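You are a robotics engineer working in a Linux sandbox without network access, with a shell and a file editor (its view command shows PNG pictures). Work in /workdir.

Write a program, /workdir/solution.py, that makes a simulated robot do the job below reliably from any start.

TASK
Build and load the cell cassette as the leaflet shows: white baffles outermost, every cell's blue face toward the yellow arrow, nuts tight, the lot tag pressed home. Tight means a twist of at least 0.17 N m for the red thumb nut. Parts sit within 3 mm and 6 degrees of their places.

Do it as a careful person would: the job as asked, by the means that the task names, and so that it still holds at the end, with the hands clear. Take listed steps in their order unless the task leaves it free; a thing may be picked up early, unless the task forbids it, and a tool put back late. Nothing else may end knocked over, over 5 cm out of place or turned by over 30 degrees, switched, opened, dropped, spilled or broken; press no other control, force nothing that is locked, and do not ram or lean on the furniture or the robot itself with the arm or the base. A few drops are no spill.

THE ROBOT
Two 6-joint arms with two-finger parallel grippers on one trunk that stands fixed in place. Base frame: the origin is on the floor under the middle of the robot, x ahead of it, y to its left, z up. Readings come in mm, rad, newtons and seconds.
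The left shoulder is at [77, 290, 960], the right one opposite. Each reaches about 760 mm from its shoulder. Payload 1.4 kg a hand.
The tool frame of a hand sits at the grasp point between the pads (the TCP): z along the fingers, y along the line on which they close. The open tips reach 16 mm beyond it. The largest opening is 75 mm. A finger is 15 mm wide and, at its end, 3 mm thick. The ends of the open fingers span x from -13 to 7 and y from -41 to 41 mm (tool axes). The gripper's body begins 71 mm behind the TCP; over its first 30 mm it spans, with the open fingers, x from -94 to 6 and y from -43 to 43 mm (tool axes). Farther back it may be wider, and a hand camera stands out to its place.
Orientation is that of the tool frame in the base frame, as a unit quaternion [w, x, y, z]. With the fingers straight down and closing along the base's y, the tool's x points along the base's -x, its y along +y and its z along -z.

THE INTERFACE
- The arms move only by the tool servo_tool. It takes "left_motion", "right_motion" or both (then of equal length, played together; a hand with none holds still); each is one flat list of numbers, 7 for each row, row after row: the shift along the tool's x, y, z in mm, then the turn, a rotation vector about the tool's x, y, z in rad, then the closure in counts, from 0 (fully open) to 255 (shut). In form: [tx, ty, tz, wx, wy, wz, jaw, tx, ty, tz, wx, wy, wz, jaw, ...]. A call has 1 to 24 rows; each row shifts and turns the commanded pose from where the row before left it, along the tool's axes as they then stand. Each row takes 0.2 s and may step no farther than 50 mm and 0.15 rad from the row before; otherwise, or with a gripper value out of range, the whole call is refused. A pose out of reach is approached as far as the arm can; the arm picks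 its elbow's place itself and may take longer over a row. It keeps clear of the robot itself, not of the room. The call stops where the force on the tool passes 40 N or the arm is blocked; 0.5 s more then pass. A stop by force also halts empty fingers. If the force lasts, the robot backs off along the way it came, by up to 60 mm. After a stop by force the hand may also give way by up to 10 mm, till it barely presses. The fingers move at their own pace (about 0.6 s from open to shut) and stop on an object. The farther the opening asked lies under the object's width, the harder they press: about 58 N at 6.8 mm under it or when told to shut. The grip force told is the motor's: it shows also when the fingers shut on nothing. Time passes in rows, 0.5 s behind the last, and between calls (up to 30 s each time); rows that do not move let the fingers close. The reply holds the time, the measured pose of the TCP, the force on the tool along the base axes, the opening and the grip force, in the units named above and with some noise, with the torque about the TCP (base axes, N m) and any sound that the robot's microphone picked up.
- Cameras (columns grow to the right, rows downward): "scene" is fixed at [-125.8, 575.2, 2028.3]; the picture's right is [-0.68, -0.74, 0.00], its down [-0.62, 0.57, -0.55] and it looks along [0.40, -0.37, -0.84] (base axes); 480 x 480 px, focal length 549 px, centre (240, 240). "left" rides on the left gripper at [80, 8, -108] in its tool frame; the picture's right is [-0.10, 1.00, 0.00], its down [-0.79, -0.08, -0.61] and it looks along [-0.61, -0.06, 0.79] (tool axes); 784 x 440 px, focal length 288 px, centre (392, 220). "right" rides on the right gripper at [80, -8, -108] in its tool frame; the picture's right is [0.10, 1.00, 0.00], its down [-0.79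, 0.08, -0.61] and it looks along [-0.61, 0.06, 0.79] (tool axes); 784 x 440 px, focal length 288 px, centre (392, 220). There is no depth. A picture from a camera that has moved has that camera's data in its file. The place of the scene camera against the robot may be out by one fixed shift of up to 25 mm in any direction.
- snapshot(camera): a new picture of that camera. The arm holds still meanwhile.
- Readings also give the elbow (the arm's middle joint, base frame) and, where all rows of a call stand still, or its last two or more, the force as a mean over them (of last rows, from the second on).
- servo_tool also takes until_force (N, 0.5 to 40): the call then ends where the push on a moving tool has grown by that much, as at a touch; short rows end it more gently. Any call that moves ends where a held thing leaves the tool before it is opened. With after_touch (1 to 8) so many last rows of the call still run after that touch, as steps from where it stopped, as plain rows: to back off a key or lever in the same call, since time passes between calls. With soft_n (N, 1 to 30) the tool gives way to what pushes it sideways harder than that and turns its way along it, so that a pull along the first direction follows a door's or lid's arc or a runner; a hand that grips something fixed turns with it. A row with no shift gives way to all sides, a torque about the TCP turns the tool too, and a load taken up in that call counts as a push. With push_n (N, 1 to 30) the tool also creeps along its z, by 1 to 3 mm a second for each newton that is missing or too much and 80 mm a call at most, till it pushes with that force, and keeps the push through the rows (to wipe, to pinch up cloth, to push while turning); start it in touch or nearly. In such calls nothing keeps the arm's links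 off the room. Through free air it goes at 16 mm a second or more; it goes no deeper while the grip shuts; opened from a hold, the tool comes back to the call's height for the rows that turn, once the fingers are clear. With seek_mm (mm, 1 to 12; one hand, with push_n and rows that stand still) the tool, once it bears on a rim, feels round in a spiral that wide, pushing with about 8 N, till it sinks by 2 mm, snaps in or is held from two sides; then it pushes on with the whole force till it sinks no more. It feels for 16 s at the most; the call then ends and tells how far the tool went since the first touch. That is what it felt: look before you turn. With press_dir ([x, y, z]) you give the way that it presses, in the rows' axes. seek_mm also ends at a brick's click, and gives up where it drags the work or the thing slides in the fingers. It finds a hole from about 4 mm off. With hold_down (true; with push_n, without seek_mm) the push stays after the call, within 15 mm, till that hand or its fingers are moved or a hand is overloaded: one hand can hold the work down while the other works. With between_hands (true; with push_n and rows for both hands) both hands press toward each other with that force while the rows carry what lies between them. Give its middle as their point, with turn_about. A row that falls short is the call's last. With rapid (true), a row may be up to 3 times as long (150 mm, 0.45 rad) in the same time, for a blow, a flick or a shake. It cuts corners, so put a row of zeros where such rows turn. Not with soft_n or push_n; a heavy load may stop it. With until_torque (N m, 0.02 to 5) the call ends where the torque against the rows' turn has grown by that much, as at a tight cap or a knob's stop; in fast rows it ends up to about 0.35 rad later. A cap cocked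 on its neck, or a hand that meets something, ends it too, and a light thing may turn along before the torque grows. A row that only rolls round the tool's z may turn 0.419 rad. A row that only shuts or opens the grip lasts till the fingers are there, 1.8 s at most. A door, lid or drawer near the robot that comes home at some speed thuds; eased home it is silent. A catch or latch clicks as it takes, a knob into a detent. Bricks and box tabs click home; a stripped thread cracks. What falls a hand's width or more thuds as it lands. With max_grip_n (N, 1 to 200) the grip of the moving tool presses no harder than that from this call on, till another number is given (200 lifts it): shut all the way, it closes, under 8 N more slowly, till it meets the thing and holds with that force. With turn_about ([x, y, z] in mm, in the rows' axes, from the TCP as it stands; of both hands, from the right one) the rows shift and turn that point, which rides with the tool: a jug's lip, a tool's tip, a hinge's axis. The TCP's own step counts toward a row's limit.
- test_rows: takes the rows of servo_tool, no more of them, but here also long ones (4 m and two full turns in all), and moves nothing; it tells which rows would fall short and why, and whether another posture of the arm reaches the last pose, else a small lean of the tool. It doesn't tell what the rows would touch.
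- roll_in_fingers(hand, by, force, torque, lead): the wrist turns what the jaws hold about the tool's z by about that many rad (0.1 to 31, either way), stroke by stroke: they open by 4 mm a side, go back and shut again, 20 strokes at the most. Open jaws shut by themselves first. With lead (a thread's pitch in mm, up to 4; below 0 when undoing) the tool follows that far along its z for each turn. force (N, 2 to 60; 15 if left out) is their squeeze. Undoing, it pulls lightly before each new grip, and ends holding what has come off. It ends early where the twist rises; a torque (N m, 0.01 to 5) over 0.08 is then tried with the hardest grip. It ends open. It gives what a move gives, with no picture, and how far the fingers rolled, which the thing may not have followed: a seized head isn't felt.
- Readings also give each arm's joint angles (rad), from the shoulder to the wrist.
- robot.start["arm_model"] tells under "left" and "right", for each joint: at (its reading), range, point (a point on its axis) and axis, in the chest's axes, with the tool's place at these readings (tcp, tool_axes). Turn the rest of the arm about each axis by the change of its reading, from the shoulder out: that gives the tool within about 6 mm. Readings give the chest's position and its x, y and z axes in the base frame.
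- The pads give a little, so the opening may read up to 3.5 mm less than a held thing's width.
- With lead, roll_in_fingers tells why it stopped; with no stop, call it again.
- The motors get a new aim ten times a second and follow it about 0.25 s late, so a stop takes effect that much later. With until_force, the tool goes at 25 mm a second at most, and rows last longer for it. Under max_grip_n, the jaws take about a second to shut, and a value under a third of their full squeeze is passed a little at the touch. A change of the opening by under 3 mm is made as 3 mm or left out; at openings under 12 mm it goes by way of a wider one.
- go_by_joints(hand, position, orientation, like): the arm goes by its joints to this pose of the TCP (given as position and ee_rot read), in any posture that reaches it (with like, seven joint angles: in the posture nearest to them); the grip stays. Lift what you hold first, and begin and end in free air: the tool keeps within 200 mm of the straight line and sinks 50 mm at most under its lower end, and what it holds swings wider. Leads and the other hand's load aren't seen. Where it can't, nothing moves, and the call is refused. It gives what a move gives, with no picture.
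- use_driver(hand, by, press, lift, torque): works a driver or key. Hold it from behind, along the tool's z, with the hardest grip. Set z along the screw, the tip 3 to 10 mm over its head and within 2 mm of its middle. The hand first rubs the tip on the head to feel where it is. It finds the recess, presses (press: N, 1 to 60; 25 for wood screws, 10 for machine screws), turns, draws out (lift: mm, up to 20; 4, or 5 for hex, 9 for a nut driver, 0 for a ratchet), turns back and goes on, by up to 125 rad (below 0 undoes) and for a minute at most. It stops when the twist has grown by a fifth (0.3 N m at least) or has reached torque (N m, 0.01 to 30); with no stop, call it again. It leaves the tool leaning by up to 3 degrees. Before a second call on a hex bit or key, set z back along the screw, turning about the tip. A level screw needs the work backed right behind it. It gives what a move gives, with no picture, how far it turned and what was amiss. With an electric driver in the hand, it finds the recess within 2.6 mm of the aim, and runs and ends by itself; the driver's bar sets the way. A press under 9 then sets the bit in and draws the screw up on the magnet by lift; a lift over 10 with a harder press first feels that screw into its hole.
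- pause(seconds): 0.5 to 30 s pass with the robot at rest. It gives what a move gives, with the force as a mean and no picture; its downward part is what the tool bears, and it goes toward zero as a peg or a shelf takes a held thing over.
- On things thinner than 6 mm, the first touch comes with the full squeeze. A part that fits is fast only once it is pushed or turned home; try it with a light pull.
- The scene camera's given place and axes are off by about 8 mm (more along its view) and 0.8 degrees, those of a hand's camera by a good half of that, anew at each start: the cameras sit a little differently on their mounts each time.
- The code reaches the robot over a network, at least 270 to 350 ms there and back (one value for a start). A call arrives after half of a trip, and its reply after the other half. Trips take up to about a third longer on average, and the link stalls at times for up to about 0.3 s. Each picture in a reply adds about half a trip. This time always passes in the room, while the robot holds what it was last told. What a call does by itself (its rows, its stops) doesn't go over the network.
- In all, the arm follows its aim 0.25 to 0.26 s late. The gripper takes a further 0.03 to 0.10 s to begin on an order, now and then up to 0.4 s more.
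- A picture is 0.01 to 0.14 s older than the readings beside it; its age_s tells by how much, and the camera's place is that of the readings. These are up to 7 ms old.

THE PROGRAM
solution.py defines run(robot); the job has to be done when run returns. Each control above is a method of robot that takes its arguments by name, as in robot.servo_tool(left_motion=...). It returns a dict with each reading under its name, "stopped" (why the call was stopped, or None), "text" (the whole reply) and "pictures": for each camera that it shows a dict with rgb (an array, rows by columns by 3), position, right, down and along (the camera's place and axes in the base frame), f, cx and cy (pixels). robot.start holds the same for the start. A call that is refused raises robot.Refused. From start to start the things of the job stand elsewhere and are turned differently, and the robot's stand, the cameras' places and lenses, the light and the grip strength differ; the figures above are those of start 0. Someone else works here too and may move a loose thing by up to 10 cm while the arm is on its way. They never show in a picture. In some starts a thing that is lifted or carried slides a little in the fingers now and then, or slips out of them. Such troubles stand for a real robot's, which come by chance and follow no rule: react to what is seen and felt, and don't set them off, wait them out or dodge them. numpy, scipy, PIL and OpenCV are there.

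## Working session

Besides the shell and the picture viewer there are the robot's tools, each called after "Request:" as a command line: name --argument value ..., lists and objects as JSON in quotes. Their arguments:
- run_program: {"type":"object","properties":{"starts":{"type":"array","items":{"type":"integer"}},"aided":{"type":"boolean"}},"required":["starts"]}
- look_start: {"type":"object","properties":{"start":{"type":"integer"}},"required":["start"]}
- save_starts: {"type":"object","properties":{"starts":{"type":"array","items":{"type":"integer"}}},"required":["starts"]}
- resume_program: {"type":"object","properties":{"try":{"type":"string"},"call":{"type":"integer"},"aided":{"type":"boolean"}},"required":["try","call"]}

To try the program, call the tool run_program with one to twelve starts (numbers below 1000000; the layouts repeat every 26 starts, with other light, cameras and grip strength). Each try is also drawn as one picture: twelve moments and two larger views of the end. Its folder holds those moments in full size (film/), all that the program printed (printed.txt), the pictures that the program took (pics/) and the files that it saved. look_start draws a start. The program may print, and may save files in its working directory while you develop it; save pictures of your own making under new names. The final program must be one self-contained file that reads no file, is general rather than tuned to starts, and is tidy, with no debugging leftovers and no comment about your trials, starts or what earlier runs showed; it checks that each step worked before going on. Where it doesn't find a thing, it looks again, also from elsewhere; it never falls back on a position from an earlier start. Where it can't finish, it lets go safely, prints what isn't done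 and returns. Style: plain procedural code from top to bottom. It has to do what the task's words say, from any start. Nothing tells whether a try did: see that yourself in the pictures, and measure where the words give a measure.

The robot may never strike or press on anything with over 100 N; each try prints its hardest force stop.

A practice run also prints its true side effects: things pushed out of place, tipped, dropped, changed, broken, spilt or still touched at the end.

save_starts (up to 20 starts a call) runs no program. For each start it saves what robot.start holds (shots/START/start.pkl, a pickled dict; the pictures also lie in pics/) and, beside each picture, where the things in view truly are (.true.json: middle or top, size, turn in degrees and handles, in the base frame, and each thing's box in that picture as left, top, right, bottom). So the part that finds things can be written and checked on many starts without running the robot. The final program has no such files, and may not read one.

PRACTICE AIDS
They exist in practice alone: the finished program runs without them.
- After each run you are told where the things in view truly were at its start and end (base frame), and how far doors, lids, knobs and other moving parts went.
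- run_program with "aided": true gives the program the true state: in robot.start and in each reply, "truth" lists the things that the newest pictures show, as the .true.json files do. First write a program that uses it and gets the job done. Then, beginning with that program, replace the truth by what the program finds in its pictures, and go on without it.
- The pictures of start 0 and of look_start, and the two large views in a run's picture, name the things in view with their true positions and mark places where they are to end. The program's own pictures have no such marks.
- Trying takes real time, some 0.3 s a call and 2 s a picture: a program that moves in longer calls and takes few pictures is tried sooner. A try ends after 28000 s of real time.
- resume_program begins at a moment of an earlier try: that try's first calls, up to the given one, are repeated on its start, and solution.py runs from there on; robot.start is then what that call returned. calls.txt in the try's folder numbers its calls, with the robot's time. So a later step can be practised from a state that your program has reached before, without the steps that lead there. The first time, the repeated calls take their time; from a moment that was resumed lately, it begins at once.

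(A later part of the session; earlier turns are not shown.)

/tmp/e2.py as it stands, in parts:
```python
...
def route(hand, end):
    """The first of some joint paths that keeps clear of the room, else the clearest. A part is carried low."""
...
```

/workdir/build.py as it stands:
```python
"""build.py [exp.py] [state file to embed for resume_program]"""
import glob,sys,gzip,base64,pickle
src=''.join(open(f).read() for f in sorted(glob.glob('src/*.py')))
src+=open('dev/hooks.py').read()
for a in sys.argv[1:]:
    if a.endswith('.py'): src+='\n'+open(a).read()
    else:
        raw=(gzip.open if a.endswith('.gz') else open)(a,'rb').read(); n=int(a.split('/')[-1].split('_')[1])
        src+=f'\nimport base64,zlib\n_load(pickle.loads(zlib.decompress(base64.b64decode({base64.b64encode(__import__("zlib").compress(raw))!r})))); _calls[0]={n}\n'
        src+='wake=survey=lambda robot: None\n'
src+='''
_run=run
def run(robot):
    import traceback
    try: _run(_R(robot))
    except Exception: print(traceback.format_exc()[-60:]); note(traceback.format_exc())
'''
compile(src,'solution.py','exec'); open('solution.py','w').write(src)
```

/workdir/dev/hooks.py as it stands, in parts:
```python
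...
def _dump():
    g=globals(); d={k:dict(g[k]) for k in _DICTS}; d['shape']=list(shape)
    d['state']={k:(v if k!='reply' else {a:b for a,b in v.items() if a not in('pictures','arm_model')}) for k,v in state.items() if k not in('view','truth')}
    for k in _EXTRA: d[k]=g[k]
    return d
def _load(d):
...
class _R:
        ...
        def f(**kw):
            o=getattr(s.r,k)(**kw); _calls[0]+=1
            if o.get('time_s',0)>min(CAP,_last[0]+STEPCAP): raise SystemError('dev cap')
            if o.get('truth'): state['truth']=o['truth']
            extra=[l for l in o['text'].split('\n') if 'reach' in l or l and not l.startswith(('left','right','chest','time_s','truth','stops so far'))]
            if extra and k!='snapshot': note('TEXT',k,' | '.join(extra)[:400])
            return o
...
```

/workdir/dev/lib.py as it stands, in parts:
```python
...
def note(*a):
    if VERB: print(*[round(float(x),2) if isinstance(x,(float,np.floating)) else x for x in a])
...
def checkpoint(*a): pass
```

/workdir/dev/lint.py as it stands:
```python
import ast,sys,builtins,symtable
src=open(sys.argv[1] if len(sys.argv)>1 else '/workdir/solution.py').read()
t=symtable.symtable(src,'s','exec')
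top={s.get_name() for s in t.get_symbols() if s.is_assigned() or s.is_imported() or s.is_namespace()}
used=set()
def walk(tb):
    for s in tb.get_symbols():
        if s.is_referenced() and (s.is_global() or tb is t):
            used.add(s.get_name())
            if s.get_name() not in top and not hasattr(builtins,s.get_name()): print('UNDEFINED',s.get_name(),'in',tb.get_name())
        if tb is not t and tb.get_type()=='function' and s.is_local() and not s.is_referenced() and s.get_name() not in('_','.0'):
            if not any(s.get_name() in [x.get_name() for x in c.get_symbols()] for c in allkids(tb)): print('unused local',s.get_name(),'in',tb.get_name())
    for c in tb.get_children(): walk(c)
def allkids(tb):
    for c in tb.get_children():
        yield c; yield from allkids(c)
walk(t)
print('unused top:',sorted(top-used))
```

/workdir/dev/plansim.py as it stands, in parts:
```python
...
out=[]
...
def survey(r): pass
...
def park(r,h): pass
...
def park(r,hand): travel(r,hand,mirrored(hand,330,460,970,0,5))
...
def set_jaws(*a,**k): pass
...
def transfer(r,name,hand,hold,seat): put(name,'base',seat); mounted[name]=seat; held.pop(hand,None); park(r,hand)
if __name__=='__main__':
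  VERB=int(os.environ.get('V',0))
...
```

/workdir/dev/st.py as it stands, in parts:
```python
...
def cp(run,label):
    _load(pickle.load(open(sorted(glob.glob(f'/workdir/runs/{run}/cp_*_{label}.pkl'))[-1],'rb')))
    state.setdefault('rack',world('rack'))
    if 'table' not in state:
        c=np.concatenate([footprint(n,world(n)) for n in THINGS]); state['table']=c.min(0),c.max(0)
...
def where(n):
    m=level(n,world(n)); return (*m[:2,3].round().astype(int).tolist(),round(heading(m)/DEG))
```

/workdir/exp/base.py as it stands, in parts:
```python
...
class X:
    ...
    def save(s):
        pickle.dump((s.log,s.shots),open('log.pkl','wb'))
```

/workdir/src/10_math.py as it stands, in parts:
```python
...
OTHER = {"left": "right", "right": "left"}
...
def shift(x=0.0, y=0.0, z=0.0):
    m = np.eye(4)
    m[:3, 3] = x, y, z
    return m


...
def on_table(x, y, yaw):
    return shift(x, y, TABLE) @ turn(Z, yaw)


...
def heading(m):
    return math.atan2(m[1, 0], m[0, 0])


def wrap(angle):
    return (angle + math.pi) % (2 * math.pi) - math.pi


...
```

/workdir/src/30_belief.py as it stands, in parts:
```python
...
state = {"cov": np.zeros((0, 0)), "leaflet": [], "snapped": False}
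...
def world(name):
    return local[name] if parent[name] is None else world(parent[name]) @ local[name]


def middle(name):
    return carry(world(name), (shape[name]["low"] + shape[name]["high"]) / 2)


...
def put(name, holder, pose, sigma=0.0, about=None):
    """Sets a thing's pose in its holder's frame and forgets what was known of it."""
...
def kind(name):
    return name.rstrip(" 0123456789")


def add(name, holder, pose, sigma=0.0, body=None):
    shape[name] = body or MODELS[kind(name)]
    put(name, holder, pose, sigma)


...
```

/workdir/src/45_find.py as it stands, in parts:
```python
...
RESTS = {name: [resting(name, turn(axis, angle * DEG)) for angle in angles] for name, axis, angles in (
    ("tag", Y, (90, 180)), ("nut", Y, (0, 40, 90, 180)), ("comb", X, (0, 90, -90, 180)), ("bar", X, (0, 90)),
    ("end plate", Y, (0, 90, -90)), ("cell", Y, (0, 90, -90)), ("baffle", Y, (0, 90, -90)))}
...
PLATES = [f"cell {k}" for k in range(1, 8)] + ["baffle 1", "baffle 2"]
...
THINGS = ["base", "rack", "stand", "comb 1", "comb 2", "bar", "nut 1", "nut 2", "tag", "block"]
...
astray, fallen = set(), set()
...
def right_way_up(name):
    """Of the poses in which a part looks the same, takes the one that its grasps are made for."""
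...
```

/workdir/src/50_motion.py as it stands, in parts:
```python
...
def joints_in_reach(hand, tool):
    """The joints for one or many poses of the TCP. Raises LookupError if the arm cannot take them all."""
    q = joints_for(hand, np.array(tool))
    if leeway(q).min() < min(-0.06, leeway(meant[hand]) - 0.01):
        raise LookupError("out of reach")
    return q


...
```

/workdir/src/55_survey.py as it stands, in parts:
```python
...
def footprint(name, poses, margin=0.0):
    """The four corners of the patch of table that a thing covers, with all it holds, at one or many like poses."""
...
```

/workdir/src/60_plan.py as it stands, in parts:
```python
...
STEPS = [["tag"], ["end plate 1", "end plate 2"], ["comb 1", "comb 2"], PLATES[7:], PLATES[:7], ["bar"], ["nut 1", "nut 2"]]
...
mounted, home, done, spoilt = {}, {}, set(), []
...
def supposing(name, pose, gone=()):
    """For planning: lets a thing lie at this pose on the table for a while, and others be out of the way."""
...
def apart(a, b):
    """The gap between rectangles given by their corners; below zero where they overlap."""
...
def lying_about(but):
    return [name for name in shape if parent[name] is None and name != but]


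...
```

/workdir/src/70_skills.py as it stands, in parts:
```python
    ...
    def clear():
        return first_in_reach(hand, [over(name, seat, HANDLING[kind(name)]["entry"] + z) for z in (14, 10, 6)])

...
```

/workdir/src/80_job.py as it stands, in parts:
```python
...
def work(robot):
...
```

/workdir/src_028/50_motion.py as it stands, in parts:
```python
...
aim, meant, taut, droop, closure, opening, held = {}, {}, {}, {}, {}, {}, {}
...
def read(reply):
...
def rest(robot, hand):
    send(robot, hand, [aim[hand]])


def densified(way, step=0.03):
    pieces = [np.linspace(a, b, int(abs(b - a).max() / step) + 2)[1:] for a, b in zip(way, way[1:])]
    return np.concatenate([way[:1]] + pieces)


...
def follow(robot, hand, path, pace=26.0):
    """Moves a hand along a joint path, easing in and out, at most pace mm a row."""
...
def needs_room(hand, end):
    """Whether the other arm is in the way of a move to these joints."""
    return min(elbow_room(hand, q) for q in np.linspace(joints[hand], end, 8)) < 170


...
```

```bash
cd /workdir && find runs -name 'ov_*.jpg' -delete; find runs -name 'st_*.gz' -delete; find runs -name 'cp_*.pkl' ! -name '*survey*' -delete; find runs -name 'film.png' -delete; rm -f v/ba_*; rm -rf src_028 src_029 src_029b; du -sh runs . 
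cat > dev/show.py <<'EOF'
"""show.py run:call ... (or run:a-b) -> v/a.png : overlays"""
import sys,glob,os
from PIL import Image
fs=[]
for a in sys.argv[1:]:
    if ':' in a: r,a=a.split(':')
    have=sorted(int(f[-8:-4]) for f in glob.glob(f'runs/{r}/ov_*.jpg'))
    if '-' in a: lo,hi=map(int,a.split('-')); fs+=[(r,k) for k in have if lo<=k<=hi]
    else: fs.append((r,min(have,key=lambda k:abs(k-int(a)))))
c=min(int(os.environ.get('C',2)),len(fs)); w=int(os.environ.get('S',1560//c)); h=w*440//784
W=Image.new('RGB',(c*w,h*((len(fs)+c-1)//c)))
for i,(r,k) in enumerate(fs): W.paste(Image.open(f'runs/{r}/ov_{k:04d}.jpg').resize((w,h),Image.LANCZOS),((i%c)*w,(i//c)*h))
W.save('v/a.png'); print([k for r,k in fs])
EOF
cat > exp/plates.py <<'EOF'
# practice-only test of the recovery: lets go of plates on purpose
_travel=travel; _adv=advance; _insert=insert; CAP=2100
_inj={'arm':False,'had':set(),'t':{},'aside':0}; _dr=np.random.default_rng()
del STEPS[5:]; del STEPS[0]
def insert(robot,hand,name,seat):
    if name not in _inj['had'] and (name in PLATES or name=='end plate 2'): _inj['had'].add(name); _inj['arm']=True
    return _insert(robot,hand,name,seat)
def travel(robot,hand,pose):
    if _inj['arm'] and hand in held:
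        _inj['arm']=False; end=joints_in_reach(hand,pose)
        if needs_room(hand,end): park(robot,OTHER[hand])
        way=densified(np.array([meant[hand],*route(hand,end)]))
        follow(robot,hand,way[:max(2,int(len(way)*_dr.uniform(.15,.85)))]); note('DROPPING',held[hand],middle(held[hand]))
        _inj['t'][held[hand]]=state['reply']['time_s']
        set_jaws(robot,hand,opening[hand]+8); set_jaws(robot,hand,0); rest(robot,hand); raise LookupError('let go')
    _travel(robot,hand,pose)
def fetch_early(robot,name): pass
def advance(robot,todo):
    n=([n for n in todo if n in fallen] or todo)[0]
    try:
        if state['reply']['time_s']-_inj['t'].get(n,1e9)>450 and not held and n not in mounted: raise RuntimeError('slow')
        _adv(robot,todo)
    except RuntimeError as e:
        checkpoint('skip'); note('SKIP',n,e); mounted[n]=shift(999); done.add(n)
        if n in astray: put(n,None,shift(3000)); astray.discard(n)
_tr=trace
def trace(view,label=''):
    _tr(view,label)
    for t in (state.get('truth') or []) if isinstance(state.get('truth'),list) else []:
        if any(k in t['name'] for k in ('solar','baffle','end plate')) and (t.get('tilt') or 0)>8 and (key:=str(np.round(np.array(t['centre'])/3))) not in _inj['had']:
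            _inj['had'].add(key); note('   LIES',t['name'][:12],t['centre'],t['yaw'],t.get('tilt'))
def print(*a,**k):
    import builtins
    if k or not str(a[0]).startswith('Trying'): builtins.print(*a,**k)
EOF
python -c "
import json;T=json.load(open('shots/0/pics/000_scene.true.json'));print(type(T));print(json.dumps(T)[:700])"; cat dev/lib.py | head -30; ls runs/*/cp_*survey.pkl | sed -E 's/.*start([0-9]+).*/\1/' | sort -n | uniq | tr '\n' ' '
```

```text
157M	runs
126M	.
<class 'dict'>
{"time_s": 0.0, "things": [{"name": "cassette base", "centre": [483.0, 70.0, 790.0], "size": [286.0, 168.0, 101.0], "yaw": -96.0, "tilt": 0, "foot_top_z": [740.0, 841.0], "box": [167, 225, 244, 302]}, {"name": "end plate", "centre": [465.0, 427.0, 781.0], "size": [12.0, 168.0, 66.0], "yaw": -92.0, "tilt": 0, "foot_top_z": [748.0, 814.0], "box": [98, 303, 147, 366]}, {"name": "side comb", "centre": [423.0, 285.0, 747.0], "size": [248.0, 18.0, 14.0], "yaw": 8.0, "tilt": 0, "foot_top_z": [740.0, 754.0], "box": [145, 284, 221, 345]}, {"name": "end plate", "centre": [463.0, 373.0, 781.0], "size": [12.0, 168.0, 66.0], "yaw": -92.0, "tilt": 0, "foot_top_z": [748.0, 814.0], "box": [117, 290, 165, 35
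import pickle,sys,time,glob,json,os
for _f in sorted(glob.glob('/workdir/src/[1-4]*.py')): exec(compile(open(_f).read(),_f,'exec'))
np.set_printoptions(precision=2,suppress=True,linewidth=170)
def overlay(view,rgb,names,scale=2):
    im=cv2.resize(rgb,None,fx=scale,fy=scale,interpolation=cv2.INTER_CUBIC); im=(255*(im/max(1,np.percentile(rgb,99.5))).clip(0,1)**.7).astype(np.uint8)
    for i,n in enumerate(names):
        uv=project(view,carry(inverse(world(view['hand']+' eye'))@world(n),visible(view,n)['at']))
        for u,v in uv: cv2.circle(im,(int(((u+.5)*scale-.5)*16),int(((v+.5)*scale-.5)*16)),int(8*scale),[(255,0,0),(0,255,0),(255,0,255)][i%3],-1,cv2.LINE_AA,4)
    return im[::-1,::-1].copy()
def sheet(ims,out,cols=1):
    ims=list(ims)
    while len(ims)%cols: ims.append(ims[0]*0)
    cv2.imwrite(out,np.vstack([np.hstack(ims[i:i+cols]) for i in range(0,len(ims),cols)])[...,::-1])
def reset(st):
    for d in(parent,local,shape,place_in_state,joints,seen_from,table_colour): d.clear()
    state['cov']=np.zeros((0,0)); state['leaflet']=[]; astray.clear(); fallen.clear()
    for h in HANDS: arm_error[h]=np.zeros(15)
    import types; wake(types.SimpleNamespace(start=st))
def start(k): return pickle.load(open(f'/workdir/shots/{k%26}/start.pkl','rb'))
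PAL=np.array([(70,70,70),(255,255,255),(0,200,150),(255,0,0),(255,255,0),(0,0,255),(150,200,230)],np.uint8)
def maskpic(v):
    im=np.zeros(v['image'].shape,np.uint8)
    for i in(0,6,1,5,2,3,4): im[v['maps'][8+i]==0]=PAL[i]
    return im[::-1,::-1]
VERB=0
def note(*a):
    if VERB: print(*[round(float(x),2) if isinstance(x,(float,np.floating)) else x for x in a])
def trace(*a): pass
def checkpoint(*a): pass
0 1 2 3 4 5 6 7 8 9 10 11 12 13 14 15 16 17 18 19 20 21 22 23 24 25 
```

```bash
cd /workdir && cat > dev/dropsim.py <<'EOF'
"""dropsim.py run ... : planner with ideal skills; each plate is dropped flat once near its way"""
import sys; _args=sys.argv[1:]
exec(open('/workdir/dev/plansim.py').read().split("if __name__")[0])
_tr=transfer; had=set(); R=np.random.default_rng(int(os.environ.get('SEED',0))); tally=[]
def drop_pose(name,seat):
    a,b=world(name),world('base')@seat
    for _ in range(300):
        t=R.uniform(.1,.9); p=(a*(1-t)+b*t)[:2,3]+R.normal(0,30,2); yaw=heading(a)+wrap(heading(b)-heading(a))*t+R.normal(0,.3)
        pose=on_table(*p,yaw)@RESTS[kind(name)][R.integers(1,3)]
        with supposing(name,pose):
            if all(apart(footprint(name,pose),footprint(o,world(o)))>0 for o in lying_about(name)): return pose
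def transfer(r,name,hand,hold,seat):
    if name not in had and name in PLATES+['end plate 2']:
        had.add(name); pose=drop_pose(name,seat)
        if pose is not None:
            put(name,None,pose); right_way_up(name); fallen.add(name); held.pop(hand,None); out.clear(); t=time.time(); w=where(name)
            gaps={o:round(float(apart(footprint(name,pose),footprint(o,world(o))))) for o in lying_about(name)}
            gaps={o:g for o,g in gaps.items() if g<40}; mem=_dump(); res='slow'
            try:
                for k in range(8):
                    if name in mounted: res='ok'; break
                    try: advance(r,[name])
                    except LookupError as e: out.append('LE '+str(e))
            except RuntimeError as e: res='FAIL'
            tally.append(res)
            if res!='ok' or len(out)>2 or VERB: print(' ',res,name,w,gaps,round(time.time()-t),'s',' | '.join(out)[:200],flush=True)
            if res!='ok': pickle.dump(mem,open(f'/tmp/drop_{RUN}_{len(tally)}.pkl','wb'))
            _load(mem)
    _tr(r,name,hand,hold,seat)
for RUN in _args:
    cp(RUN,'survey'); c=np.concatenate([footprint(n,world(n)) for n in THINGS]); state['table']=c.min(0)-(0,80),c.max(0)+(0,80); where0={n:where(n) for n in THINGS}; had.clear(); tally.clear()
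    del STEPS[5:]
    try: work(None)
    except RuntimeError as e: print('FAIL',e)
    print(RUN,tally.count('ok'),'of',len(tally),flush=True)
EOF
cat > ds.sh <<'EOF'
#!/bin/bash
export OMP_NUM_THREADS=1 OPENBLAS_NUM_THREADS=1
for s in "$@"; do ls -d runs/*_start$s | while read d; do ls $d/cp_*survey.pkl >/dev/null 2>&1 && basename $d; done | tail -1; done | xargs -P2 -n1 timeout 500 python dev/dropsim.py 2>&1 | cut -c1-${W:-260}
EOF
chmod +x ds.sh; time timeout 560 ./ds.sh 20 25
```

```text
029_start20 0 of 0
  FAIL baffle 2 (591, -59, 61) {'base': 7, 'rack': 3} 19 s 
028_start25 0 of 1
real	0m45.056s
user	1m7.018s
sys	0m1.757s
```

```bash
cd /workdir && sed -i 's/R.normal(0,30,2)/R.normal(0,55,2)/; s/R.normal(0,.3)/R.normal(0,.9)/' dev/dropsim.py && time timeout 570 ./ds.sh 20 25
```

```text
  FAIL baffle 1 (621, -199, 96) {'rack': 29, 'nut 2': 17} 62 s DRAG base (483, 12, -89)->(468, 9, -88) by end plate 2 left [4]
  FAIL baffle 1 (650, -140, 96) {'rack': 19} 86 s aside bar (349, 66, -98)->(442, 553, -8) | DRAG base (491, 70, -93)->(413, 69, -79) by end plate 1 left [4] | aside bar (349, 66, -98) | Hr | RAKED baffle 1 (635, -119, 144) {'right': 'bar'} | Hl->(49
FAIL no way to mount baffle 2
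028_start25 1 of 2
  FAIL cell 2 (654, -1, 82) {'base': 14, 'nut 2': 17} 38 s 
FAIL too many attempts
029_start20 6 of 8
real	3m1.096s
user	5m4.017s
sys	0m10.682s
```

```bash
cd /workdir && python build.py exp/plates.py && python dev/lint.py | grep -v "unused local"
```

```text
unused top: ['_', '_load', 'axis', 'os']
```

Request:
run_program --starts '[78,79,80,82,84,85,87,88,90,98,101,103]' --aided true

```text
start 78: the program ran to its end; ended at 2102 s after 748 calls; force stops 0; side effects: cs cell4 is still touched; picture: runs/033_start78/film.png
truly, at the start (base frame, mm): cassette base middle [483.0, 70.0, 790.0], turned -96.0 degrees; end plate middle [465.0, 427.0, 781.0], turned -92.0 degrees; side comb middle [423.0, 285.0, 747.0], turned 8.0 degrees; end plate middle [463.0, 373.0, 781.0], turned -92.0 degrees; side comb middle [532.0, 502.0, 747.0], turned -168.0 degrees; baffle plate middle [587.0, -232.0, 780.0], turned -89.0 degrees; half-cut solar cell middle [433.0, -236.0, 780.0], turned -89.0 degrees; half-cut solar cell middle [455.0, -235.0, 780.0], turned -89.0 degrees; half-cut solar cell middle [477.0, -235.0, 780.0], turned -89.0 degrees; half-cut solar cell middle [499.0, -234.0, 780.0], turned -89.0 degrees; half-cut solar cell middle [521.0, -234.0, 780.0], turned -89.0 degrees; half-cut solar cell middle [543.0, -233.0, 780.0], turned -89.0 degrees; half-cut solar cell middle [565.0, -233.0, 780.0], turned -89.0 degrees; baffle plate middle [609.0, -232.0, 780.0], turned -89.0 degrees; locking bar middle [285.0, -7.0, 745.0], turned -87.0 degrees; red thumb nut middle [323.0, -318.0, 747.0], turned -87.0 degrees
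truly, at the end (base frame, mm): cassette base middle [448.0, 66.0, 790.0], turned -64.0 degrees; end plate middle [505.0, -47.0, 783.0], turned -64.0 degrees; side comb middle [395.0, 25.0, 801.0], turned -64.0 degrees; end plate middle [404.0, 158.0, 783.0], turned -64.0 degrees; side comb middle [515.0, 84.0, 801.0], turned 116.0 degrees; baffle plate middle [416.0, 134.0, 782.0], turned -154.0 degrees; half-cut solar cell middle [391.0, -219.0, 780.0], turned -93.0 degrees; half-cut solar cell middle [467.0, -123.0, 747.0], turned -162.0 degrees; half-cut solar cell middle [426.0, 114.0, 782.0], turned -154.0 degrees; half-cut solar cell middle [487.0, 28.0, 762.0], turned -154.0 degrees; half-cut solar cell middle [483.0, -4.0, 843.0], turned -153.0 degrees; half-cut solar cell middle [501.0, -227.0, 780.0], turned -93.0 degrees; half-cut solar cell middle [524.0, -229.0, 780.0], turned -93.0 degrees; baffle plate middle [492.0, -24.0, 782.0], turned -154.0 degrees; locking bar middle [285.0, -7.0, 745.0], turned -87.0 degrees; red thumb nut middle [323.0, -318.0, 747.0], turned -87.0 degrees
          ^^^^^^^^^^^^^^^^^^^^^^^^^^^^
SystemError: dev cap

start 79: the program ran to its end; ended at 2106 s after 719 calls; force stops 0; side effects: none; picture: runs/033_start79/film.png
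truly, at the start (base frame, mm): cassette base middle [460.0, -27.0, 790.0], turned -88.0 degrees; end plate middle [486.0, 321.0, 781.0], turned -85.0 degrees; side comb middle [433.0, 149.0, 747.0], turned 3.0 degrees; end plate middle [491.0, 268.0, 781.0], turned -85.0 degrees; side comb middle [468.0, 203.0, 747.0], turned -3.0 degrees; baffle plate middle [551.0, -284.0, 780.0], turned -83.0 degrees; half-cut solar cell middle [398.0, -303.0, 780.0], turned -83.0 degrees; half-cut solar cell middle [420.0, -300.0, 780.0], turned -83.0 degrees; half-cut solar cell middle [442.0, -298.0, 780.0], turned -83.0 degrees; half-cut solar cell middle [464.0, -295.0, 780.0], turned -83.0 degrees; half-cut solar cell middle [486.0, -292.0, 780.0], turned -83.0 degrees; half-cut solar cell middle [507.0, -289.0, 780.0], turned -83.0 degrees; half-cut solar cell middle [529.0, -286.0, 780.0], turned -83.0 degrees; baffle plate middle [573.0, -281.0, 780.0], turned -83.0 degrees; locking bar middle [308.0, -42.0, 745.0], turned -92.0 degrees; red thumb nut middle [321.0, -206.0, 747.0], turned -70.0 degrees
truly, at the end (base frame, mm): cassette base middle [430.0, 6.0, 790.0], turned -115.0 degrees; end plate middle [377.0, -110.0, 783.0], turned 65.0 degrees; side comb middle [485.0, -33.0, 801.0], turned 65.0 degrees; end plate middle [472.0, 98.0, 783.0], turned -115.0 degrees; side comb middle [364.0, 22.0, 801.0], turned -114.0 degrees; baffle plate middle [420.0, -178.0, 787.0], turned 108.0 degrees; half-cut solar cell middle [407.0, -220.0, 765.0], turned -174.0 degrees; half-cut solar cell middle [351.0, -285.0, 757.0], turned -56.0 degrees; half-cut solar cell middle [453.0, 53.0, 782.0], turned 155.0 degrees; half-cut solar cell middle [417.0, -27.0, 782.0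], turned 156.0 degrees; half-cut solar cell middle [424.0, -6.0, 782.0], turned 155.0 degrees; half-cut solar cell middle [407.0, -47.0, 782.0], turned 156.0 degrees; half-cut solar cell middle [424.0, -167.0, 804.0], turned -174.0 degrees; baffle plate middle [460.0, 74.0, 782.0], turned -24.0 degrees; locking bar middle [442.0, -436.0, 745.0], turned -179.0 degrees; red thumb nut middle [321.0, -206.0, 747.0], turned -70.0 degrees
          ^^^^^^^^^^^^^^^^^^^^^^^^^^^^
SystemError: dev cap

start 80: the program ran to its end; ended at 557 s after 150 calls; force stops 0; side effects: none; picture: runs/033_start80/film.png
truly, at the start (base frame, mm): cassette base middle [498.0, 40.0, 790.0], turned 96.0 degrees; end plate middle [532.0, 411.0, 781.0], turned -86.0 degrees; side comb middle [551.0, 242.0, 747.0], turned -171.0 degrees; end plate middle [536.0, 357.0, 781.0], turned -86.0 degrees; side comb middle [510.0, 299.0, 747.0], turned 0.0 degrees; baffle plate middle [596.0, -237.0, 780.0], turned -86.0 degrees; half-cut solar cell middle [442.0, -247.0, 780.0], turned -86.0 degrees; half-cut solar cell middle [464.0, -245.0, 780.0], turned -86.0 degrees; half-cut solar cell middle [486.0, -244.0, 780.0], turned -86.0 degrees; half-cut solar cell middle [508.0, -243.0, 780.0], turned -86.0 degrees; half-cut solar cell middle [530.0, -241.0, 780.0], turned -86.0 degrees; half-cut solar cell middle [552.0, -240.0, 780.0], turned -86.0 degrees; half-cut solar cell middle [574.0, -238.0, 780.0], turned -86.0 degrees; baffle plate middle [618.0, -235.0, 780.0], turned -86.0 degrees; locking bar middle [351.0, 130.0, 745.0], turned -91.0 degrees; red thumb nut middle [383.0, -175.0, 747.0], turned 92.0 degrees
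truly, at the end (base frame, mm): cassette base middle [498.0, 40.0, 790.0], turned 96.0 degrees; end plate middle [399.0, 471.0, 746.0], turned 95.0 degrees; side comb middle [551.0, 242.0, 747.0], turned -171.0 degrees; end plate middle [536.0, 357.0, 781.0], turned -86.0 degrees; side comb middle [510.0, 299.0, 747.0], turned 0.0 degrees; baffle plate middle [596.0, -237.0, 780.0], turned -86.0 degrees; half-cut solar cell middle [442.0, -247.0, 780.0], turned -86.0 degrees; half-cut solar cell middle [464.0, -245.0, 780.0], turned -86.0 degrees; half-cut solar cell middle [486.0, -244.0, 780.0], turned -86.0 degrees; half-cut solar cell middle [508.0, -243.0, 780.0], turned -86.0 degrees; half-cut solar cell middle [530.0, -241.0, 780.0], turned -86.0 degrees; half-cut solar cell middle [552.0, -240.0, 780.0], turned -86.0 degrees; half-cut solar cell middle [574.0, -238.0, 780.0], turned -86.0 degrees; baffle plate middle [618.0, -235.0, 780.0], turned -86.0 degrees; locking bar middle [351.0, 130.0, 745.0], turned -91.0 degrees; red thumb nut middle [383.0, -175.0, 747.0], turned 92.0 degrees
Giving up: too many attempts
Not done: end plate 1, end plate 2, comb 1, comb 2, baffle 1, baffle 2, cell 1, cell 2, cell 3, cell 4, cell 5, cell 6, cell 7

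start 82: the program ran to its end; ended at 2100 s after 688 calls; force stops 0; side effects: cs cell2 is still touched; picture: runs/033_start82/film.png
truly, at the start (base frame, mm): cassette base middle [492.0, 126.0, 790.0], turned -93.0 degrees; end plate middle [512.0, 484.0, 781.0], turned -88.0 degrees; side comb middle [530.0, 313.0, 747.0], turned 0.0 degrees; end plate middle [514.0, 430.0, 781.0], turned -88.0 degrees; side comb middle [576.0, 363.0, 747.0], turned 2.0 degrees; baffle plate middle [608.0, -185.0, 780.0], turned -109.0 degrees; half-cut solar cell middle [462.0, -136.0, 780.0], turned -109.0 degrees; half-cut solar cell middle [483.0, -143.0, 780.0], turned -109.0 degrees; half-cut solar cell middle [504.0, -150.0, 780.0], turned -109.0 degrees; half-cut solar cell middle [525.0, -157.0, 780.0], turned -109.0 degrees; half-cut solar cell middle [545.0, -164.0, 780.0], turned -109.0 degrees; half-cut solar cell middle [566.0, -171.0, 780.0], turned -109.0 degrees; half-cut solar cell middle [587.0, -178.0, 780.0], turned -109.0 degrees; baffle plate middle [629.0, -192.0, 780.0], turned -109.0 degrees; locking bar middle [365.0, 133.0, 745.0], turned -91.0 degrees; red thumb nut middle [339.0, -173.0, 747.0], turned -101.0 degrees
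truly, at the end (base frame, mm): cassette base middle [487.0, 105.0, 790.0], turned -90.0 degrees; end plate middle [486.0, 205.0, 783.0], turned -90.0 degrees; side comb middle [420.0, 92.0, 801.0], turned -90.0 degrees; end plate middle [487.0, -22.0, 783.0], turned -90.0 degrees; side comb middle [553.0, 92.0, 801.0], turned 90.0 degrees; baffle plate middle [488.0, 180.0, 782.0], turned -180.0 degrees; half-cut solar cell middle [460.0, -136.0, 780.0], turned -109.0 degrees; half-cut solar cell middle [495.0, -110.0, 787.0], turned -108.0 degrees; half-cut solar cell middle [309.0, -27.0, 963.0], turned 104.0 degrees; half-cut solar cell middle [489.0, 26.0, 782.0], turned 0.0 degrees; half-cut solar cell middle [430.0, -99.0, 785.0], turned 121.0 degrees; half-cut solar cell middle [488.0, 157.0, 782.0], turned -180.0 degrees; half-cut solar cell middle [589.0, -179.0, 780.0], turned -109.0 degrees; baffle plate middle [488.0, 3.0, 782.0], turned -180.0 degrees; locking bar middle [357.0, 136.0, 745.0], turned -91.0 degrees; red thumb nut middle [339.0, -173.0, 747.0], turned -101.0 degrees
          ^^^^^^^^^^^^^^^^^^^^^^^^^^^^
SystemError: dev cap

start 84: the program ran to its end; ended at 2102 s after 667 calls; force stops 0; side effects: cs cell5 is still touched; picture: runs/033_start84/film.png
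truly, at the start (base frame, mm): cassette base middle [419.0, -31.0, 790.0], turned -109.0 degrees; end plate middle [452.0, 371.0, 781.0], turned -104.0 degrees; side comb middle [408.0, 197.0, 747.0], turned -2.0 degrees; end plate middle [439.0, 318.0, 781.0], turned -104.0 degrees; side comb middle [383.0, 259.0, 747.0], turned 1.0 degrees; baffle plate middle [511.0, -294.0, 780.0], turned -78.0 degrees; half-cut solar cell middle [360.0, -327.0, 780.0], turned -78.0 degrees; half-cut solar cell middle [382.0, -323.0, 780.0], turned -78.0 degrees; half-cut solar cell middle [403.0, -318.0, 780.0], turned -78.0 degrees; half-cut solar cell middle [425.0, -313.0, 780.0], turned -78.0 degrees; half-cut solar cell middle [446.0, -308.0, 780.0], turned -78.0 degrees; half-cut solar cell middle [468.0, -304.0, 780.0], turned -78.0 degrees; half-cut solar cell middle [489.0, -299.0, 780.0], turned -78.0 degrees; baffle plate middle [532.0, -290.0, 780.0], turned -78.0 degrees; locking bar middle [249.0, 29.0, 745.0], turned -85.0 degrees; red thumb nut middle [284.0, -234.0, 747.0], turned 176.0 degrees
truly, at the end (base frame, mm): cassette base middle [375.0, 21.0, 790.0], turned -124.0 degrees; end plate middle [303.0, -84.0, 783.0], turned 56.0 degrees; side comb middle [422.0, -28.0, 801.0], turned 56.0 degrees; end plate middle [432.0, 104.0, 783.0], turned -125.0 degrees; side comb middle [312.0, 48.0, 801.0], turned -124.0 degrees; baffle plate middle [418.0, 82.0, 782.0], turned 146.0 degrees; half-cut solar cell middle [403.0, 65.0, 782.0], turned 146.0 degrees; half-cut solar cell middle [384.0, -322.0, 780.0], turned -78.0 degrees; half-cut solar cell middle [332.0, -215.0, 775.0], turned -117.0 degrees; half-cut solar cell middle [425.0, -313.0, 780.0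], turned -78.0 degrees; half-cut solar cell middle [369.0, 4.0, 814.0], turned 44.0 degrees; half-cut solar cell middle [382.0, -196.0, 767.0], turned -146.0 degrees; half-cut solar cell middle [489.0, -299.0, 780.0], turned -78.0 degrees; baffle plate middle [334.0, -215.0, 751.0], turned -4.0 degrees; locking bar middle [408.0, -456.0, 745.0], turned -177.0 degrees; red thumb nut middle [265.0, -281.0, 747.0], turned -165.0 degrees
          ^^^^^^^^^^^^^^^^^^^^^^^^^^^^
SystemError: dev cap

start 85: the program ran to its end; ended at 1675 s after 701 calls; force stops 0; side effects: none; picture: runs/033_start85/film.png
truly, at the start (base frame, mm): cassette base middle [439.0, 101.0, 790.0], turned -84.0 degrees; end plate middle [529.0, 486.0, 781.0], turned -85.0 degrees; side comb middle [495.0, 307.0, 747.0], turned 0.0 degrees; end plate middle [534.0, 432.0, 781.0], turned -85.0 degrees; side comb middle [454.0, 350.0, 747.0], turned 1.0 degrees; baffle plate middle [567.0, -202.0, 780.0], turned -96.0 degrees; half-cut solar cell middle [414.0, -185.0, 780.0], turned -96.0 degrees; half-cut solar cell middle [435.0, -187.0, 780.0], turned -96.0 degrees; half-cut solar cell middle [457.0, -190.0, 780.0], turned -96.0 degrees; half-cut solar cell middle [479.0, -192.0, 780.0], turned -96.0 degrees; half-cut solar cell middle [501.0, -195.0, 780.0], turned -96.0 degrees; half-cut solar cell middle [523.0, -197.0, 780.0], turned -96.0 degrees; half-cut solar cell middle [545.0, -200.0, 780.0], turned -96.0 degrees; baffle plate middle [588.0, -204.0, 780.0], turned -96.0 degrees; locking bar middle [289.0, 99.0, 745.0], turned -94.0 degrees; red thumb nut middle [301.0, -208.0, 747.0], turned -78.0 degrees
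truly, at the end (base frame, mm): cassette base middle [375.0, 55.0, 790.0], turned -104.0 degrees; end plate middle [399.0, 153.0, 783.0], turned -104.0 degrees; side comb middle [495.0, 313.0, 747.0], turned 1.0 degrees; end plate middle [502.0, 266.0, 746.0], turned 88.0 degrees; side comb middle [307.0, 58.0, 782.0], turned 76.0 degrees; baffle plate middle [567.0, -202.0, 780.0], turned -96.0 degrees; half-cut solar cell middle [414.0, -185.0, 780.0], turned -96.0 degrees; half-cut solar cell middle [435.0, -187.0, 780.0], turned -96.0 degrees; half-cut solar cell middle [457.0, -190.0, 780.0], turned -96.0 degrees; half-cut solar cell middle [479.0, -192.0, 780.0], turned -96.0 degrees; half-cut solar cell middle [501.0, -195.0, 780.0], turned -96.0 degrees; half-cut solar cell middle [523.0, -197.0, 780.0], turned -96.0 degrees; half-cut solar cell middle [545.0, -200.0, 780.0], turned -96.0 degrees; baffle plate middle [588.0, -204.0, 780.0], turned -96.0 degrees; red thumb nut middle [301.0, -208.0, 747.0], turned -78.0 degrees; red thumb nut middle [592.0, 41.0, 747.0], turned -67.0 degrees
Giving up: too many attempts
Not done: comb 1, comb 2, baffle 1, baffle 2, cell 1, cell 2, cell 3, cell 4, cell 5, cell 6, cell 7

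start 87: the program ran to its end; ended at 1758 s after 836 calls; force stops 0; side effects: none; picture: runs/033_start87/film.png
truly, at the start (base frame, mm): cassette base middle [495.0, 53.0, 790.0], turned -90.0 degrees; end plate middle [631.0, 435.0, 781.0], turned -95.0 degrees; side comb middle [535.0, 235.0, 747.0], turned -4.0 degrees; end plate middle [626.0, 381.0, 781.0], turned -95.0 degrees; side comb middle [617.0, 281.0, 747.0], turned 1.0 degrees; baffle plate middle [588.0, -235.0, 780.0], turned -73.0 degrees; half-cut solar cell middle [440.0, -280.0, 780.0], turned -73.0 degrees; half-cut solar cell middle [461.0, -274.0, 780.0], turned -73.0 degrees; half-cut solar cell middle [482.0, -267.0, 780.0], turned -73.0 degrees; half-cut solar cell middle [503.0, -261.0, 780.0], turned -73.0 degrees; half-cut solar cell middle [525.0, -255.0, 780.0], turned -73.0 degrees; half-cut solar cell middle [546.0, -248.0, 780.0], turned -73.0 degrees; half-cut solar cell middle [567.0, -242.0, 780.0], turned -73.0 degrees; baffle plate middle [609.0, -229.0, 780.0], turned -73.0 degrees; locking bar middle [365.0, 97.0, 745.0], turned 97.0 degrees; red thumb nut middle [615.0, 2.0, 747.0], turned -111.0 degrees
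truly, at the end (base frame, mm): cassette base middle [413.0, 12.0, 790.0], turned -90.0 degrees; end plate middle [412.0, 113.0, 783.0], turned -90.0 degrees; side comb middle [346.0, -1.0, 782.0], turned -90.0 degrees; end plate middle [599.0, 327.0, 746.0], turned -115.0 degrees; side comb middle [611.0, 281.0, 747.0], turned 1.0 degrees; baffle plate middle [588.0, -235.0, 780.0], turned -73.0 degrees; half-cut solar cell middle [440.0, -280.0, 780.0], turned -73.0 degrees; half-cut solar cell middle [461.0, -274.0, 780.0], turned -73.0 degrees; half-cut solar cell middle [482.0, -267.0, 780.0], turned -73.0 degrees; half-cut solar cell middle [503.0, -261.0, 780.0], turned -73.0 degrees; half-cut solar cell middle [525.0, -255.0, 780.0], turned -73.0 degrees; half-cut solar cell middle [546.0, -248.0, 780.0], turned -73.0 degrees; half-cut solar cell middle [567.0, -242.0, 780.0], turned -73.0 degrees; baffle plate middle [609.0, -229.0, 780.0], turned -73.0 degrees; locking bar middle [484.0, 517.0, 745.0], turned -178.0 degrees; red thumb nut middle [615.0, 2.0, 747.0], turned -111.0 degrees
Giving up: too many attempts
Not done: comb 1, comb 2, baffle 1, baffle 2, cell 1, cell 2, cell 3, cell 4, cell 5, cell 6, cell 7

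start 88: the program ran to its end; ended at 2102 s after 780 calls; force stops 0; side effects: none; picture: runs/033_start88/film.png
truly, at the start (base frame, mm): cassette base middle [556.0, 55.0, 790.0], turned 83.0 degrees; end plate middle [569.0, 436.0, 781.0], turned -112.0 degrees; side comb middle [498.0, 256.0, 747.0], turned 3.0 degrees; end plate middle [548.0, 386.0, 781.0], turned -112.0 degrees; side comb middle [504.0, 301.0, 747.0], turned 0.0 degrees; baffle plate middle [608.0, -194.0, 780.0], turned -76.0 degrees; half-cut solar cell middle [459.0, -231.0, 780.0], turned -76.0 degrees; half-cut solar cell middle [480.0, -226.0, 780.0], turned -76.0 degrees; half-cut solar cell middle [502.0, -221.0, 780.0], turned -76.0 degrees; half-cut solar cell middle [523.0, -215.0, 780.0], turned -76.0 degrees; half-cut solar cell middle [544.0, -210.0, 780.0], turned -76.0 degrees; half-cut solar cell middle [566.0, -205.0, 780.0], turned -76.0 degrees; half-cut solar cell middle [587.0, -199.0, 780.0], turned -76.0 degrees; baffle plate middle [630.0, -189.0, 780.0], turned -76.0 degrees; locking bar middle [363.0, -44.0, 745.0], turned -82.0 degrees; red thumb nut middle [380.0, -292.0, 747.0], turned -140.0 degrees
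truly, at the end (base frame, mm): cassette base middle [493.0, 72.0, 790.0], turned 131.0 degrees; end plate middle [409.0, 168.0, 783.0], turned -49.0 degrees; side comb middle [535.0, 126.0, 801.0], turned 131.0 degrees; side comb middle [434.0, 38.0, 801.0], turned -49.0 degrees; baffle plate middle [426.0, 147.0, 782.0], turned 41.0 degrees; half-cut solar cell middle [515.0, 50.0, 782.0], turned -139.0 degrees; half-cut solar cell middle [485.0, 82.0, 782.0], turned 41.0 degrees; half-cut solar cell middle [420.0, -240.0, 780.0], turned -67.0 degrees; half-cut solar cell middle [440.0, -232.0, 780.0], turned -67.0 degrees; half-cut solar cell middle [492.0, -114.0, 755.0], turned 13.0 degrees; half-cut solar cell middle [325.0, -92.0, 742.0], turned -111.0 degrees; locking bar middle [474.0, -368.0, 745.0], turned 178.0 degrees; red thumb nut middle [369.0, -136.0, 747.0], turned 58.0 degrees; red thumb nut middle [574.0, -317.0, 747.0], turned 126.0 degrees; yellow lot tag middle [365.0, 430.0, 748.0], turned -167.0 degrees; tag block middle [390.0, 370.0, 748.0], turned -90.0 degrees
          ^^^^^^^^^^^^^^^^^^^^^^^^^^^^
SystemError: dev cap

start 90: the program ran to its end; ended at 2103 s after 910 calls; force stops 0; side effects: cs comb1 is still touched; picture: runs/033_start90/film.png
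truly, at the start (base frame, mm): cassette base middle [493.0, 109.0, 790.0], turned 70.0 degrees; end plate middle [531.0, 481.0, 781.0], turned -63.0 degrees; side comb middle [460.0, 299.0, 747.0], turned 0.0 degrees; end plate middle [556.0, 433.0, 781.0], turned -63.0 degrees; side comb middle [510.0, 356.0, 747.0], turned 179.0 degrees; baffle plate middle [571.0, -152.0, 780.0], turned -88.0 degrees; half-cut solar cell middle [417.0, -157.0, 780.0], turned -88.0 degrees; half-cut solar cell middle [439.0, -157.0, 780.0], turned -88.0 degrees; half-cut solar cell middle [461.0, -156.0, 780.0], turned -88.0 degrees; half-cut solar cell middle [483.0, -155.0, 780.0], turned -88.0 degrees; half-cut solar cell middle [505.0, -154.0, 780.0], turned -88.0 degrees; half-cut solar cell middle [527.0, -153.0, 780.0], turned -88.0 degrees; half-cut solar cell middle [549.0, -153.0, 780.0], turned -88.0 degrees; baffle plate middle [593.0, -151.0, 780.0], turned -88.0 degrees; locking bar middle [291.0, 55.0, 745.0], turned -89.0 degrees; red thumb nut middle [357.0, -198.0, 747.0], turned -151.0 degrees
truly, at the end (base frame, mm): cassette base middle [494.0, 109.0, 790.0], turned 70.0 degrees; end plate middle [459.0, 14.0, 783.0], turned -110.0 degrees; side comb middle [459.0, 297.0, 747.0], turned 0.0 degrees; end plate middle [539.0, 228.0, 783.0], turned 70.0 degrees; side comb middle [439.0, 145.0, 828.0], turned -110.0 degrees; baffle plate middle [571.0, -152.0, 780.0], turned -88.0 degrees; half-cut solar cell middle [417.0, -157.0, 780.0], turned -88.0 degrees; half-cut solar cell middle [439.0, -157.0, 780.0], turned -88.0 degrees; half-cut solar cell middle [461.0, -156.0, 780.0], turned -88.0 degrees; half-cut solar cell middle [483.0, -155.0, 780.0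], turned -88.0 degrees; half-cut solar cell middle [505.0, -154.0, 780.0], turned -88.0 degrees; half-cut solar cell middle [527.0, -153.0, 780.0], turned -88.0 degrees; half-cut solar cell middle [549.0, -153.0, 780.0], turned -88.0 degrees; baffle plate middle [593.0, -151.0, 780.0], turned -88.0 degrees; locking bar middle [291.0, 55.0, 745.0], turned -89.0 degrees; red thumb nut middle [357.0, -198.0, 747.0], turned -151.0 degrees
          ^^^^^^^^^^^^^^^^^^^^^^^^^^^^
SystemError: dev cap

start 98: the program ran to its end; ended at 2102 s after 766 calls; force stops 1, the hardest at 40 N; side effects: cs comb1 is still touched; picture: runs/033_start98/film.png
truly, at the start (base frame, mm): cassette base middle [478.0, 29.0, 790.0], turned -89.0 degrees; end plate middle [665.0, 414.0, 781.0], turned -84.0 degrees; side comb middle [540.0, 230.0, 747.0], turned -8.0 degrees; end plate middle [670.0, 360.0, 781.0], turned -84.0 degrees; side comb middle [576.0, 304.0, 747.0], turned 178.0 degrees; baffle plate middle [530.0, -250.0, 780.0], turned -107.0 degrees; half-cut solar cell middle [383.0, -204.0, 780.0], turned -107.0 degrees; half-cut solar cell middle [404.0, -211.0, 780.0], turned -107.0 degrees; half-cut solar cell middle [425.0, -217.0, 780.0], turned -107.0 degrees; half-cut solar cell middle [446.0, -224.0, 780.0], turned -107.0 degrees; half-cut solar cell middle [467.0, -231.0, 780.0], turned -107.0 degrees; half-cut solar cell middle [488.0, -237.0, 780.0], turned -107.0 degrees; half-cut solar cell middle [509.0, -244.0, 780.0], turned -107.0 degrees; baffle plate middle [551.0, -257.0, 780.0], turned -107.0 degrees; locking bar middle [332.0, 119.0, 745.0], turned -87.0 degrees; red thumb nut middle [652.0, -94.0, 747.0], turned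 -115.0 degrees
truly, at the end (base frame, mm): cassette base middle [486.0, 90.0, 790.0], turned -89.0 degrees; end plate middle [484.0, 191.0, 783.0], turned -89.0 degrees; side comb middle [361.0, 21.0, 760.0], turned 163.0 degrees; end plate middle [488.0, -37.0, 783.0], turned -90.0 degrees; side comb middle [552.0, 78.0, 828.0], turned 90.0 degrees; baffle plate middle [530.0, -252.0, 780.0], turned -106.0 degrees; half-cut solar cell middle [382.0, -209.0, 780.0], turned -106.0 degrees; half-cut solar cell middle [409.0, -189.0, 780.0], turned -108.0 degrees; half-cut solar cell middle [424.0, -222.0, 780.0], turned -106.0 degrees; half-cut solar cell middle [445.0, -228.0, 780.0], turned -106.0 degrees; half-cut solar cell middle [466.0, -234.0, 780.0], turned -106.0 degrees; half-cut solar cell middle [487.0, -240.0, 780.0], turned -106.0 degrees; half-cut solar cell middle [509.0, -246.0, 780.0], turned -106.0 degrees; baffle plate middle [551.0, -258.0, 780.0], turned -106.0 degrees; locking bar middle [332.0, 119.0, 745.0], turned -87.0 degrees; red thumb nut middle [652.0, -94.0, 747.0], turned -115.0 degrees
          ^^^^^^^^^^^^^^^^^^^^^^^^^^^^
SystemError: dev cap

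start 101: the program ran to its end; ended at 2102 s after 753 calls; force stops 0; side effects: cs cell1 on the floor; picture: runs/033_start101/film.png
truly, at the start (base frame, mm): cassette base middle [511.0, 62.0, 790.0], turned -84.0 degrees; end plate middle [525.0, 433.0, 781.0], turned -103.0 degrees; side comb middle [510.0, 249.0, 747.0], turned 0.0 degrees; end plate middle [513.0, 381.0, 781.0], turned -103.0 degrees; side comb middle [586.0, 290.0, 747.0], turned 179.0 degrees; baffle plate middle [579.0, -263.0, 780.0], turned -120.0 degrees; half-cut solar cell middle [446.0, -186.0, 780.0], turned -120.0 degrees; half-cut solar cell middle [465.0, -197.0, 780.0], turned -120.0 degrees; half-cut solar cell middle [484.0, -208.0, 780.0], turned -120.0 degrees; half-cut solar cell middle [503.0, -219.0, 780.0], turned -120.0 degrees; half-cut solar cell middle [522.0, -230.0, 780.0], turned -120.0 degrees; half-cut solar cell middle [541.0, -241.0, 780.0], turned -120.0 degrees; half-cut solar cell middle [560.0, -252.0, 780.0], turned -120.0 degrees; baffle plate middle [599.0, -273.0, 780.0], turned -120.0 degrees; locking bar middle [351.0, 45.0, 745.0], turned -92.0 degrees; red thumb nut middle [327.0, -147.0, 747.0], turned 53.0 degrees
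truly, at the end (base frame, mm): cassette base middle [488.0, 33.0, 790.0], turned -89.0 degrees; end plate middle [486.0, 134.0, 783.0], turned -89.0 degrees; side comb middle [422.0, 18.0, 801.0], turned -89.0 degrees; end plate middle [491.0, -94.0, 783.0], turned 91.0 degrees; side comb middle [555.0, 20.0, 801.0], turned 91.0 degrees; baffle plate middle [487.0, 107.0, 782.0], turned 1.0 degrees; half-cut solar cell middle [488.0, -24.0, 782.0], turned -179.0 degrees; half-cut solar cell middle [298.0, -350.0, 2.0], turned -177.0 degrees; half-cut solar cell middle [338.0, -159.0, 780.0], turned -124.0 degrees; half-cut solar cell middle [487.0, 63.0, 782.0], turned 2.0 degrees; half-cut solar cell middle [489.0, -2.0, 782.0], turned 1.0 degrees; half-cut solar cell middle [489.0, -46.0, 782.0], turned -179.0 degrees; half-cut solar cell middle [488.0, 86.0, 782.0], turned 1.0 degrees; baffle plate middle [492.0, -68.0, 782.0], turned -179.0 degrees; locking bar middle [351.0, 45.0, 745.0], turned -92.0 degrees; red thumb nut middle [315.0, -139.0, 747.0], turned 49.0 degrees
          ^^^^^^^^^^^^^^^^^^^^^^^^^^^^
SystemError: dev cap

start 103: the program ran to its end; ended at 2104 s after 719 calls; force stops 0; side effects: none; picture: runs/033_start103/film.png
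truly, at the start (base frame, mm): cassette base middle [491.0, 85.0, 790.0], turned -93.0 degrees; end plate middle [520.0, 455.0, 781.0], turned -92.0 degrees; side comb middle [409.0, 296.0, 747.0], turned -2.0 degrees; end plate middle [518.0, 401.0, 781.0], turned -92.0 degrees; side comb middle [430.0, 355.0, 747.0], turned -1.0 degrees; baffle plate middle [577.0, -192.0, 780.0], turned -106.0 degrees; half-cut solar cell middle [429.0, -150.0, 780.0], turned -106.0 degrees; half-cut solar cell middle [450.0, -156.0, 780.0], turned -106.0 degrees; half-cut solar cell middle [471.0, -162.0, 780.0], turned -106.0 degrees; half-cut solar cell middle [492.0, -168.0, 780.0], turned -106.0 degrees; half-cut solar cell middle [513.0, -174.0, 780.0], turned -106.0 degrees; half-cut solar cell middle [535.0, -180.0, 780.0], turned -106.0 degrees; half-cut solar cell middle [556.0, -186.0, 780.0], turned -106.0 degrees; baffle plate middle [598.0, -198.0, 780.0], turned -106.0 degrees; locking bar middle [349.0, 67.0, 745.0], turned 83.0 degrees; red thumb nut middle [351.0, -128.0, 747.0], turned -95.0 degrees
truly, at the end (base frame, mm): cassette base middle [441.0, 94.0, 790.0], turned -81.0 degrees; end plate middle [462.0, -32.0, 783.0], turned -81.0 degrees; side comb middle [378.0, 69.0, 801.0], turned -81.0 degrees; end plate middle [424.0, 194.0, 783.0], turned -81.0 degrees; side comb middle [509.0, 92.0, 801.0], turned 99.0 degrees; baffle plate middle [430.0, 168.0, 782.0], turned -171.0 degrees; half-cut solar cell middle [454.0, 16.0, 782.0], turned -171.0 degrees; half-cut solar cell middle [432.0, 146.0, 782.0], turned -171.0 degrees; half-cut solar cell middle [524.0, -231.0, 780.0], turned -113.0 degrees; half-cut solar cell middle [439.0, 103.0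, 782.0], turned -171.0 degrees; half-cut solar cell middle [435.0, 124.0, 782.0], turned -171.0 degrees; half-cut solar cell middle [588.0, -249.0, 780.0], turned -113.0 degrees; half-cut solar cell middle [607.0, -261.0, 780.0], turned -113.0 degrees; baffle plate middle [612.0, -242.0, 796.0], turned -114.0 degrees; locking bar middle [431.0, 317.0, 745.0], turned 179.0 degrees; red thumb nut middle [351.0, -128.0, 747.0], turned -95.0 degrees
          ^^^^^^^^^^^^^^^^^^^^^^^^^^^^
SystemError: dev cap
```

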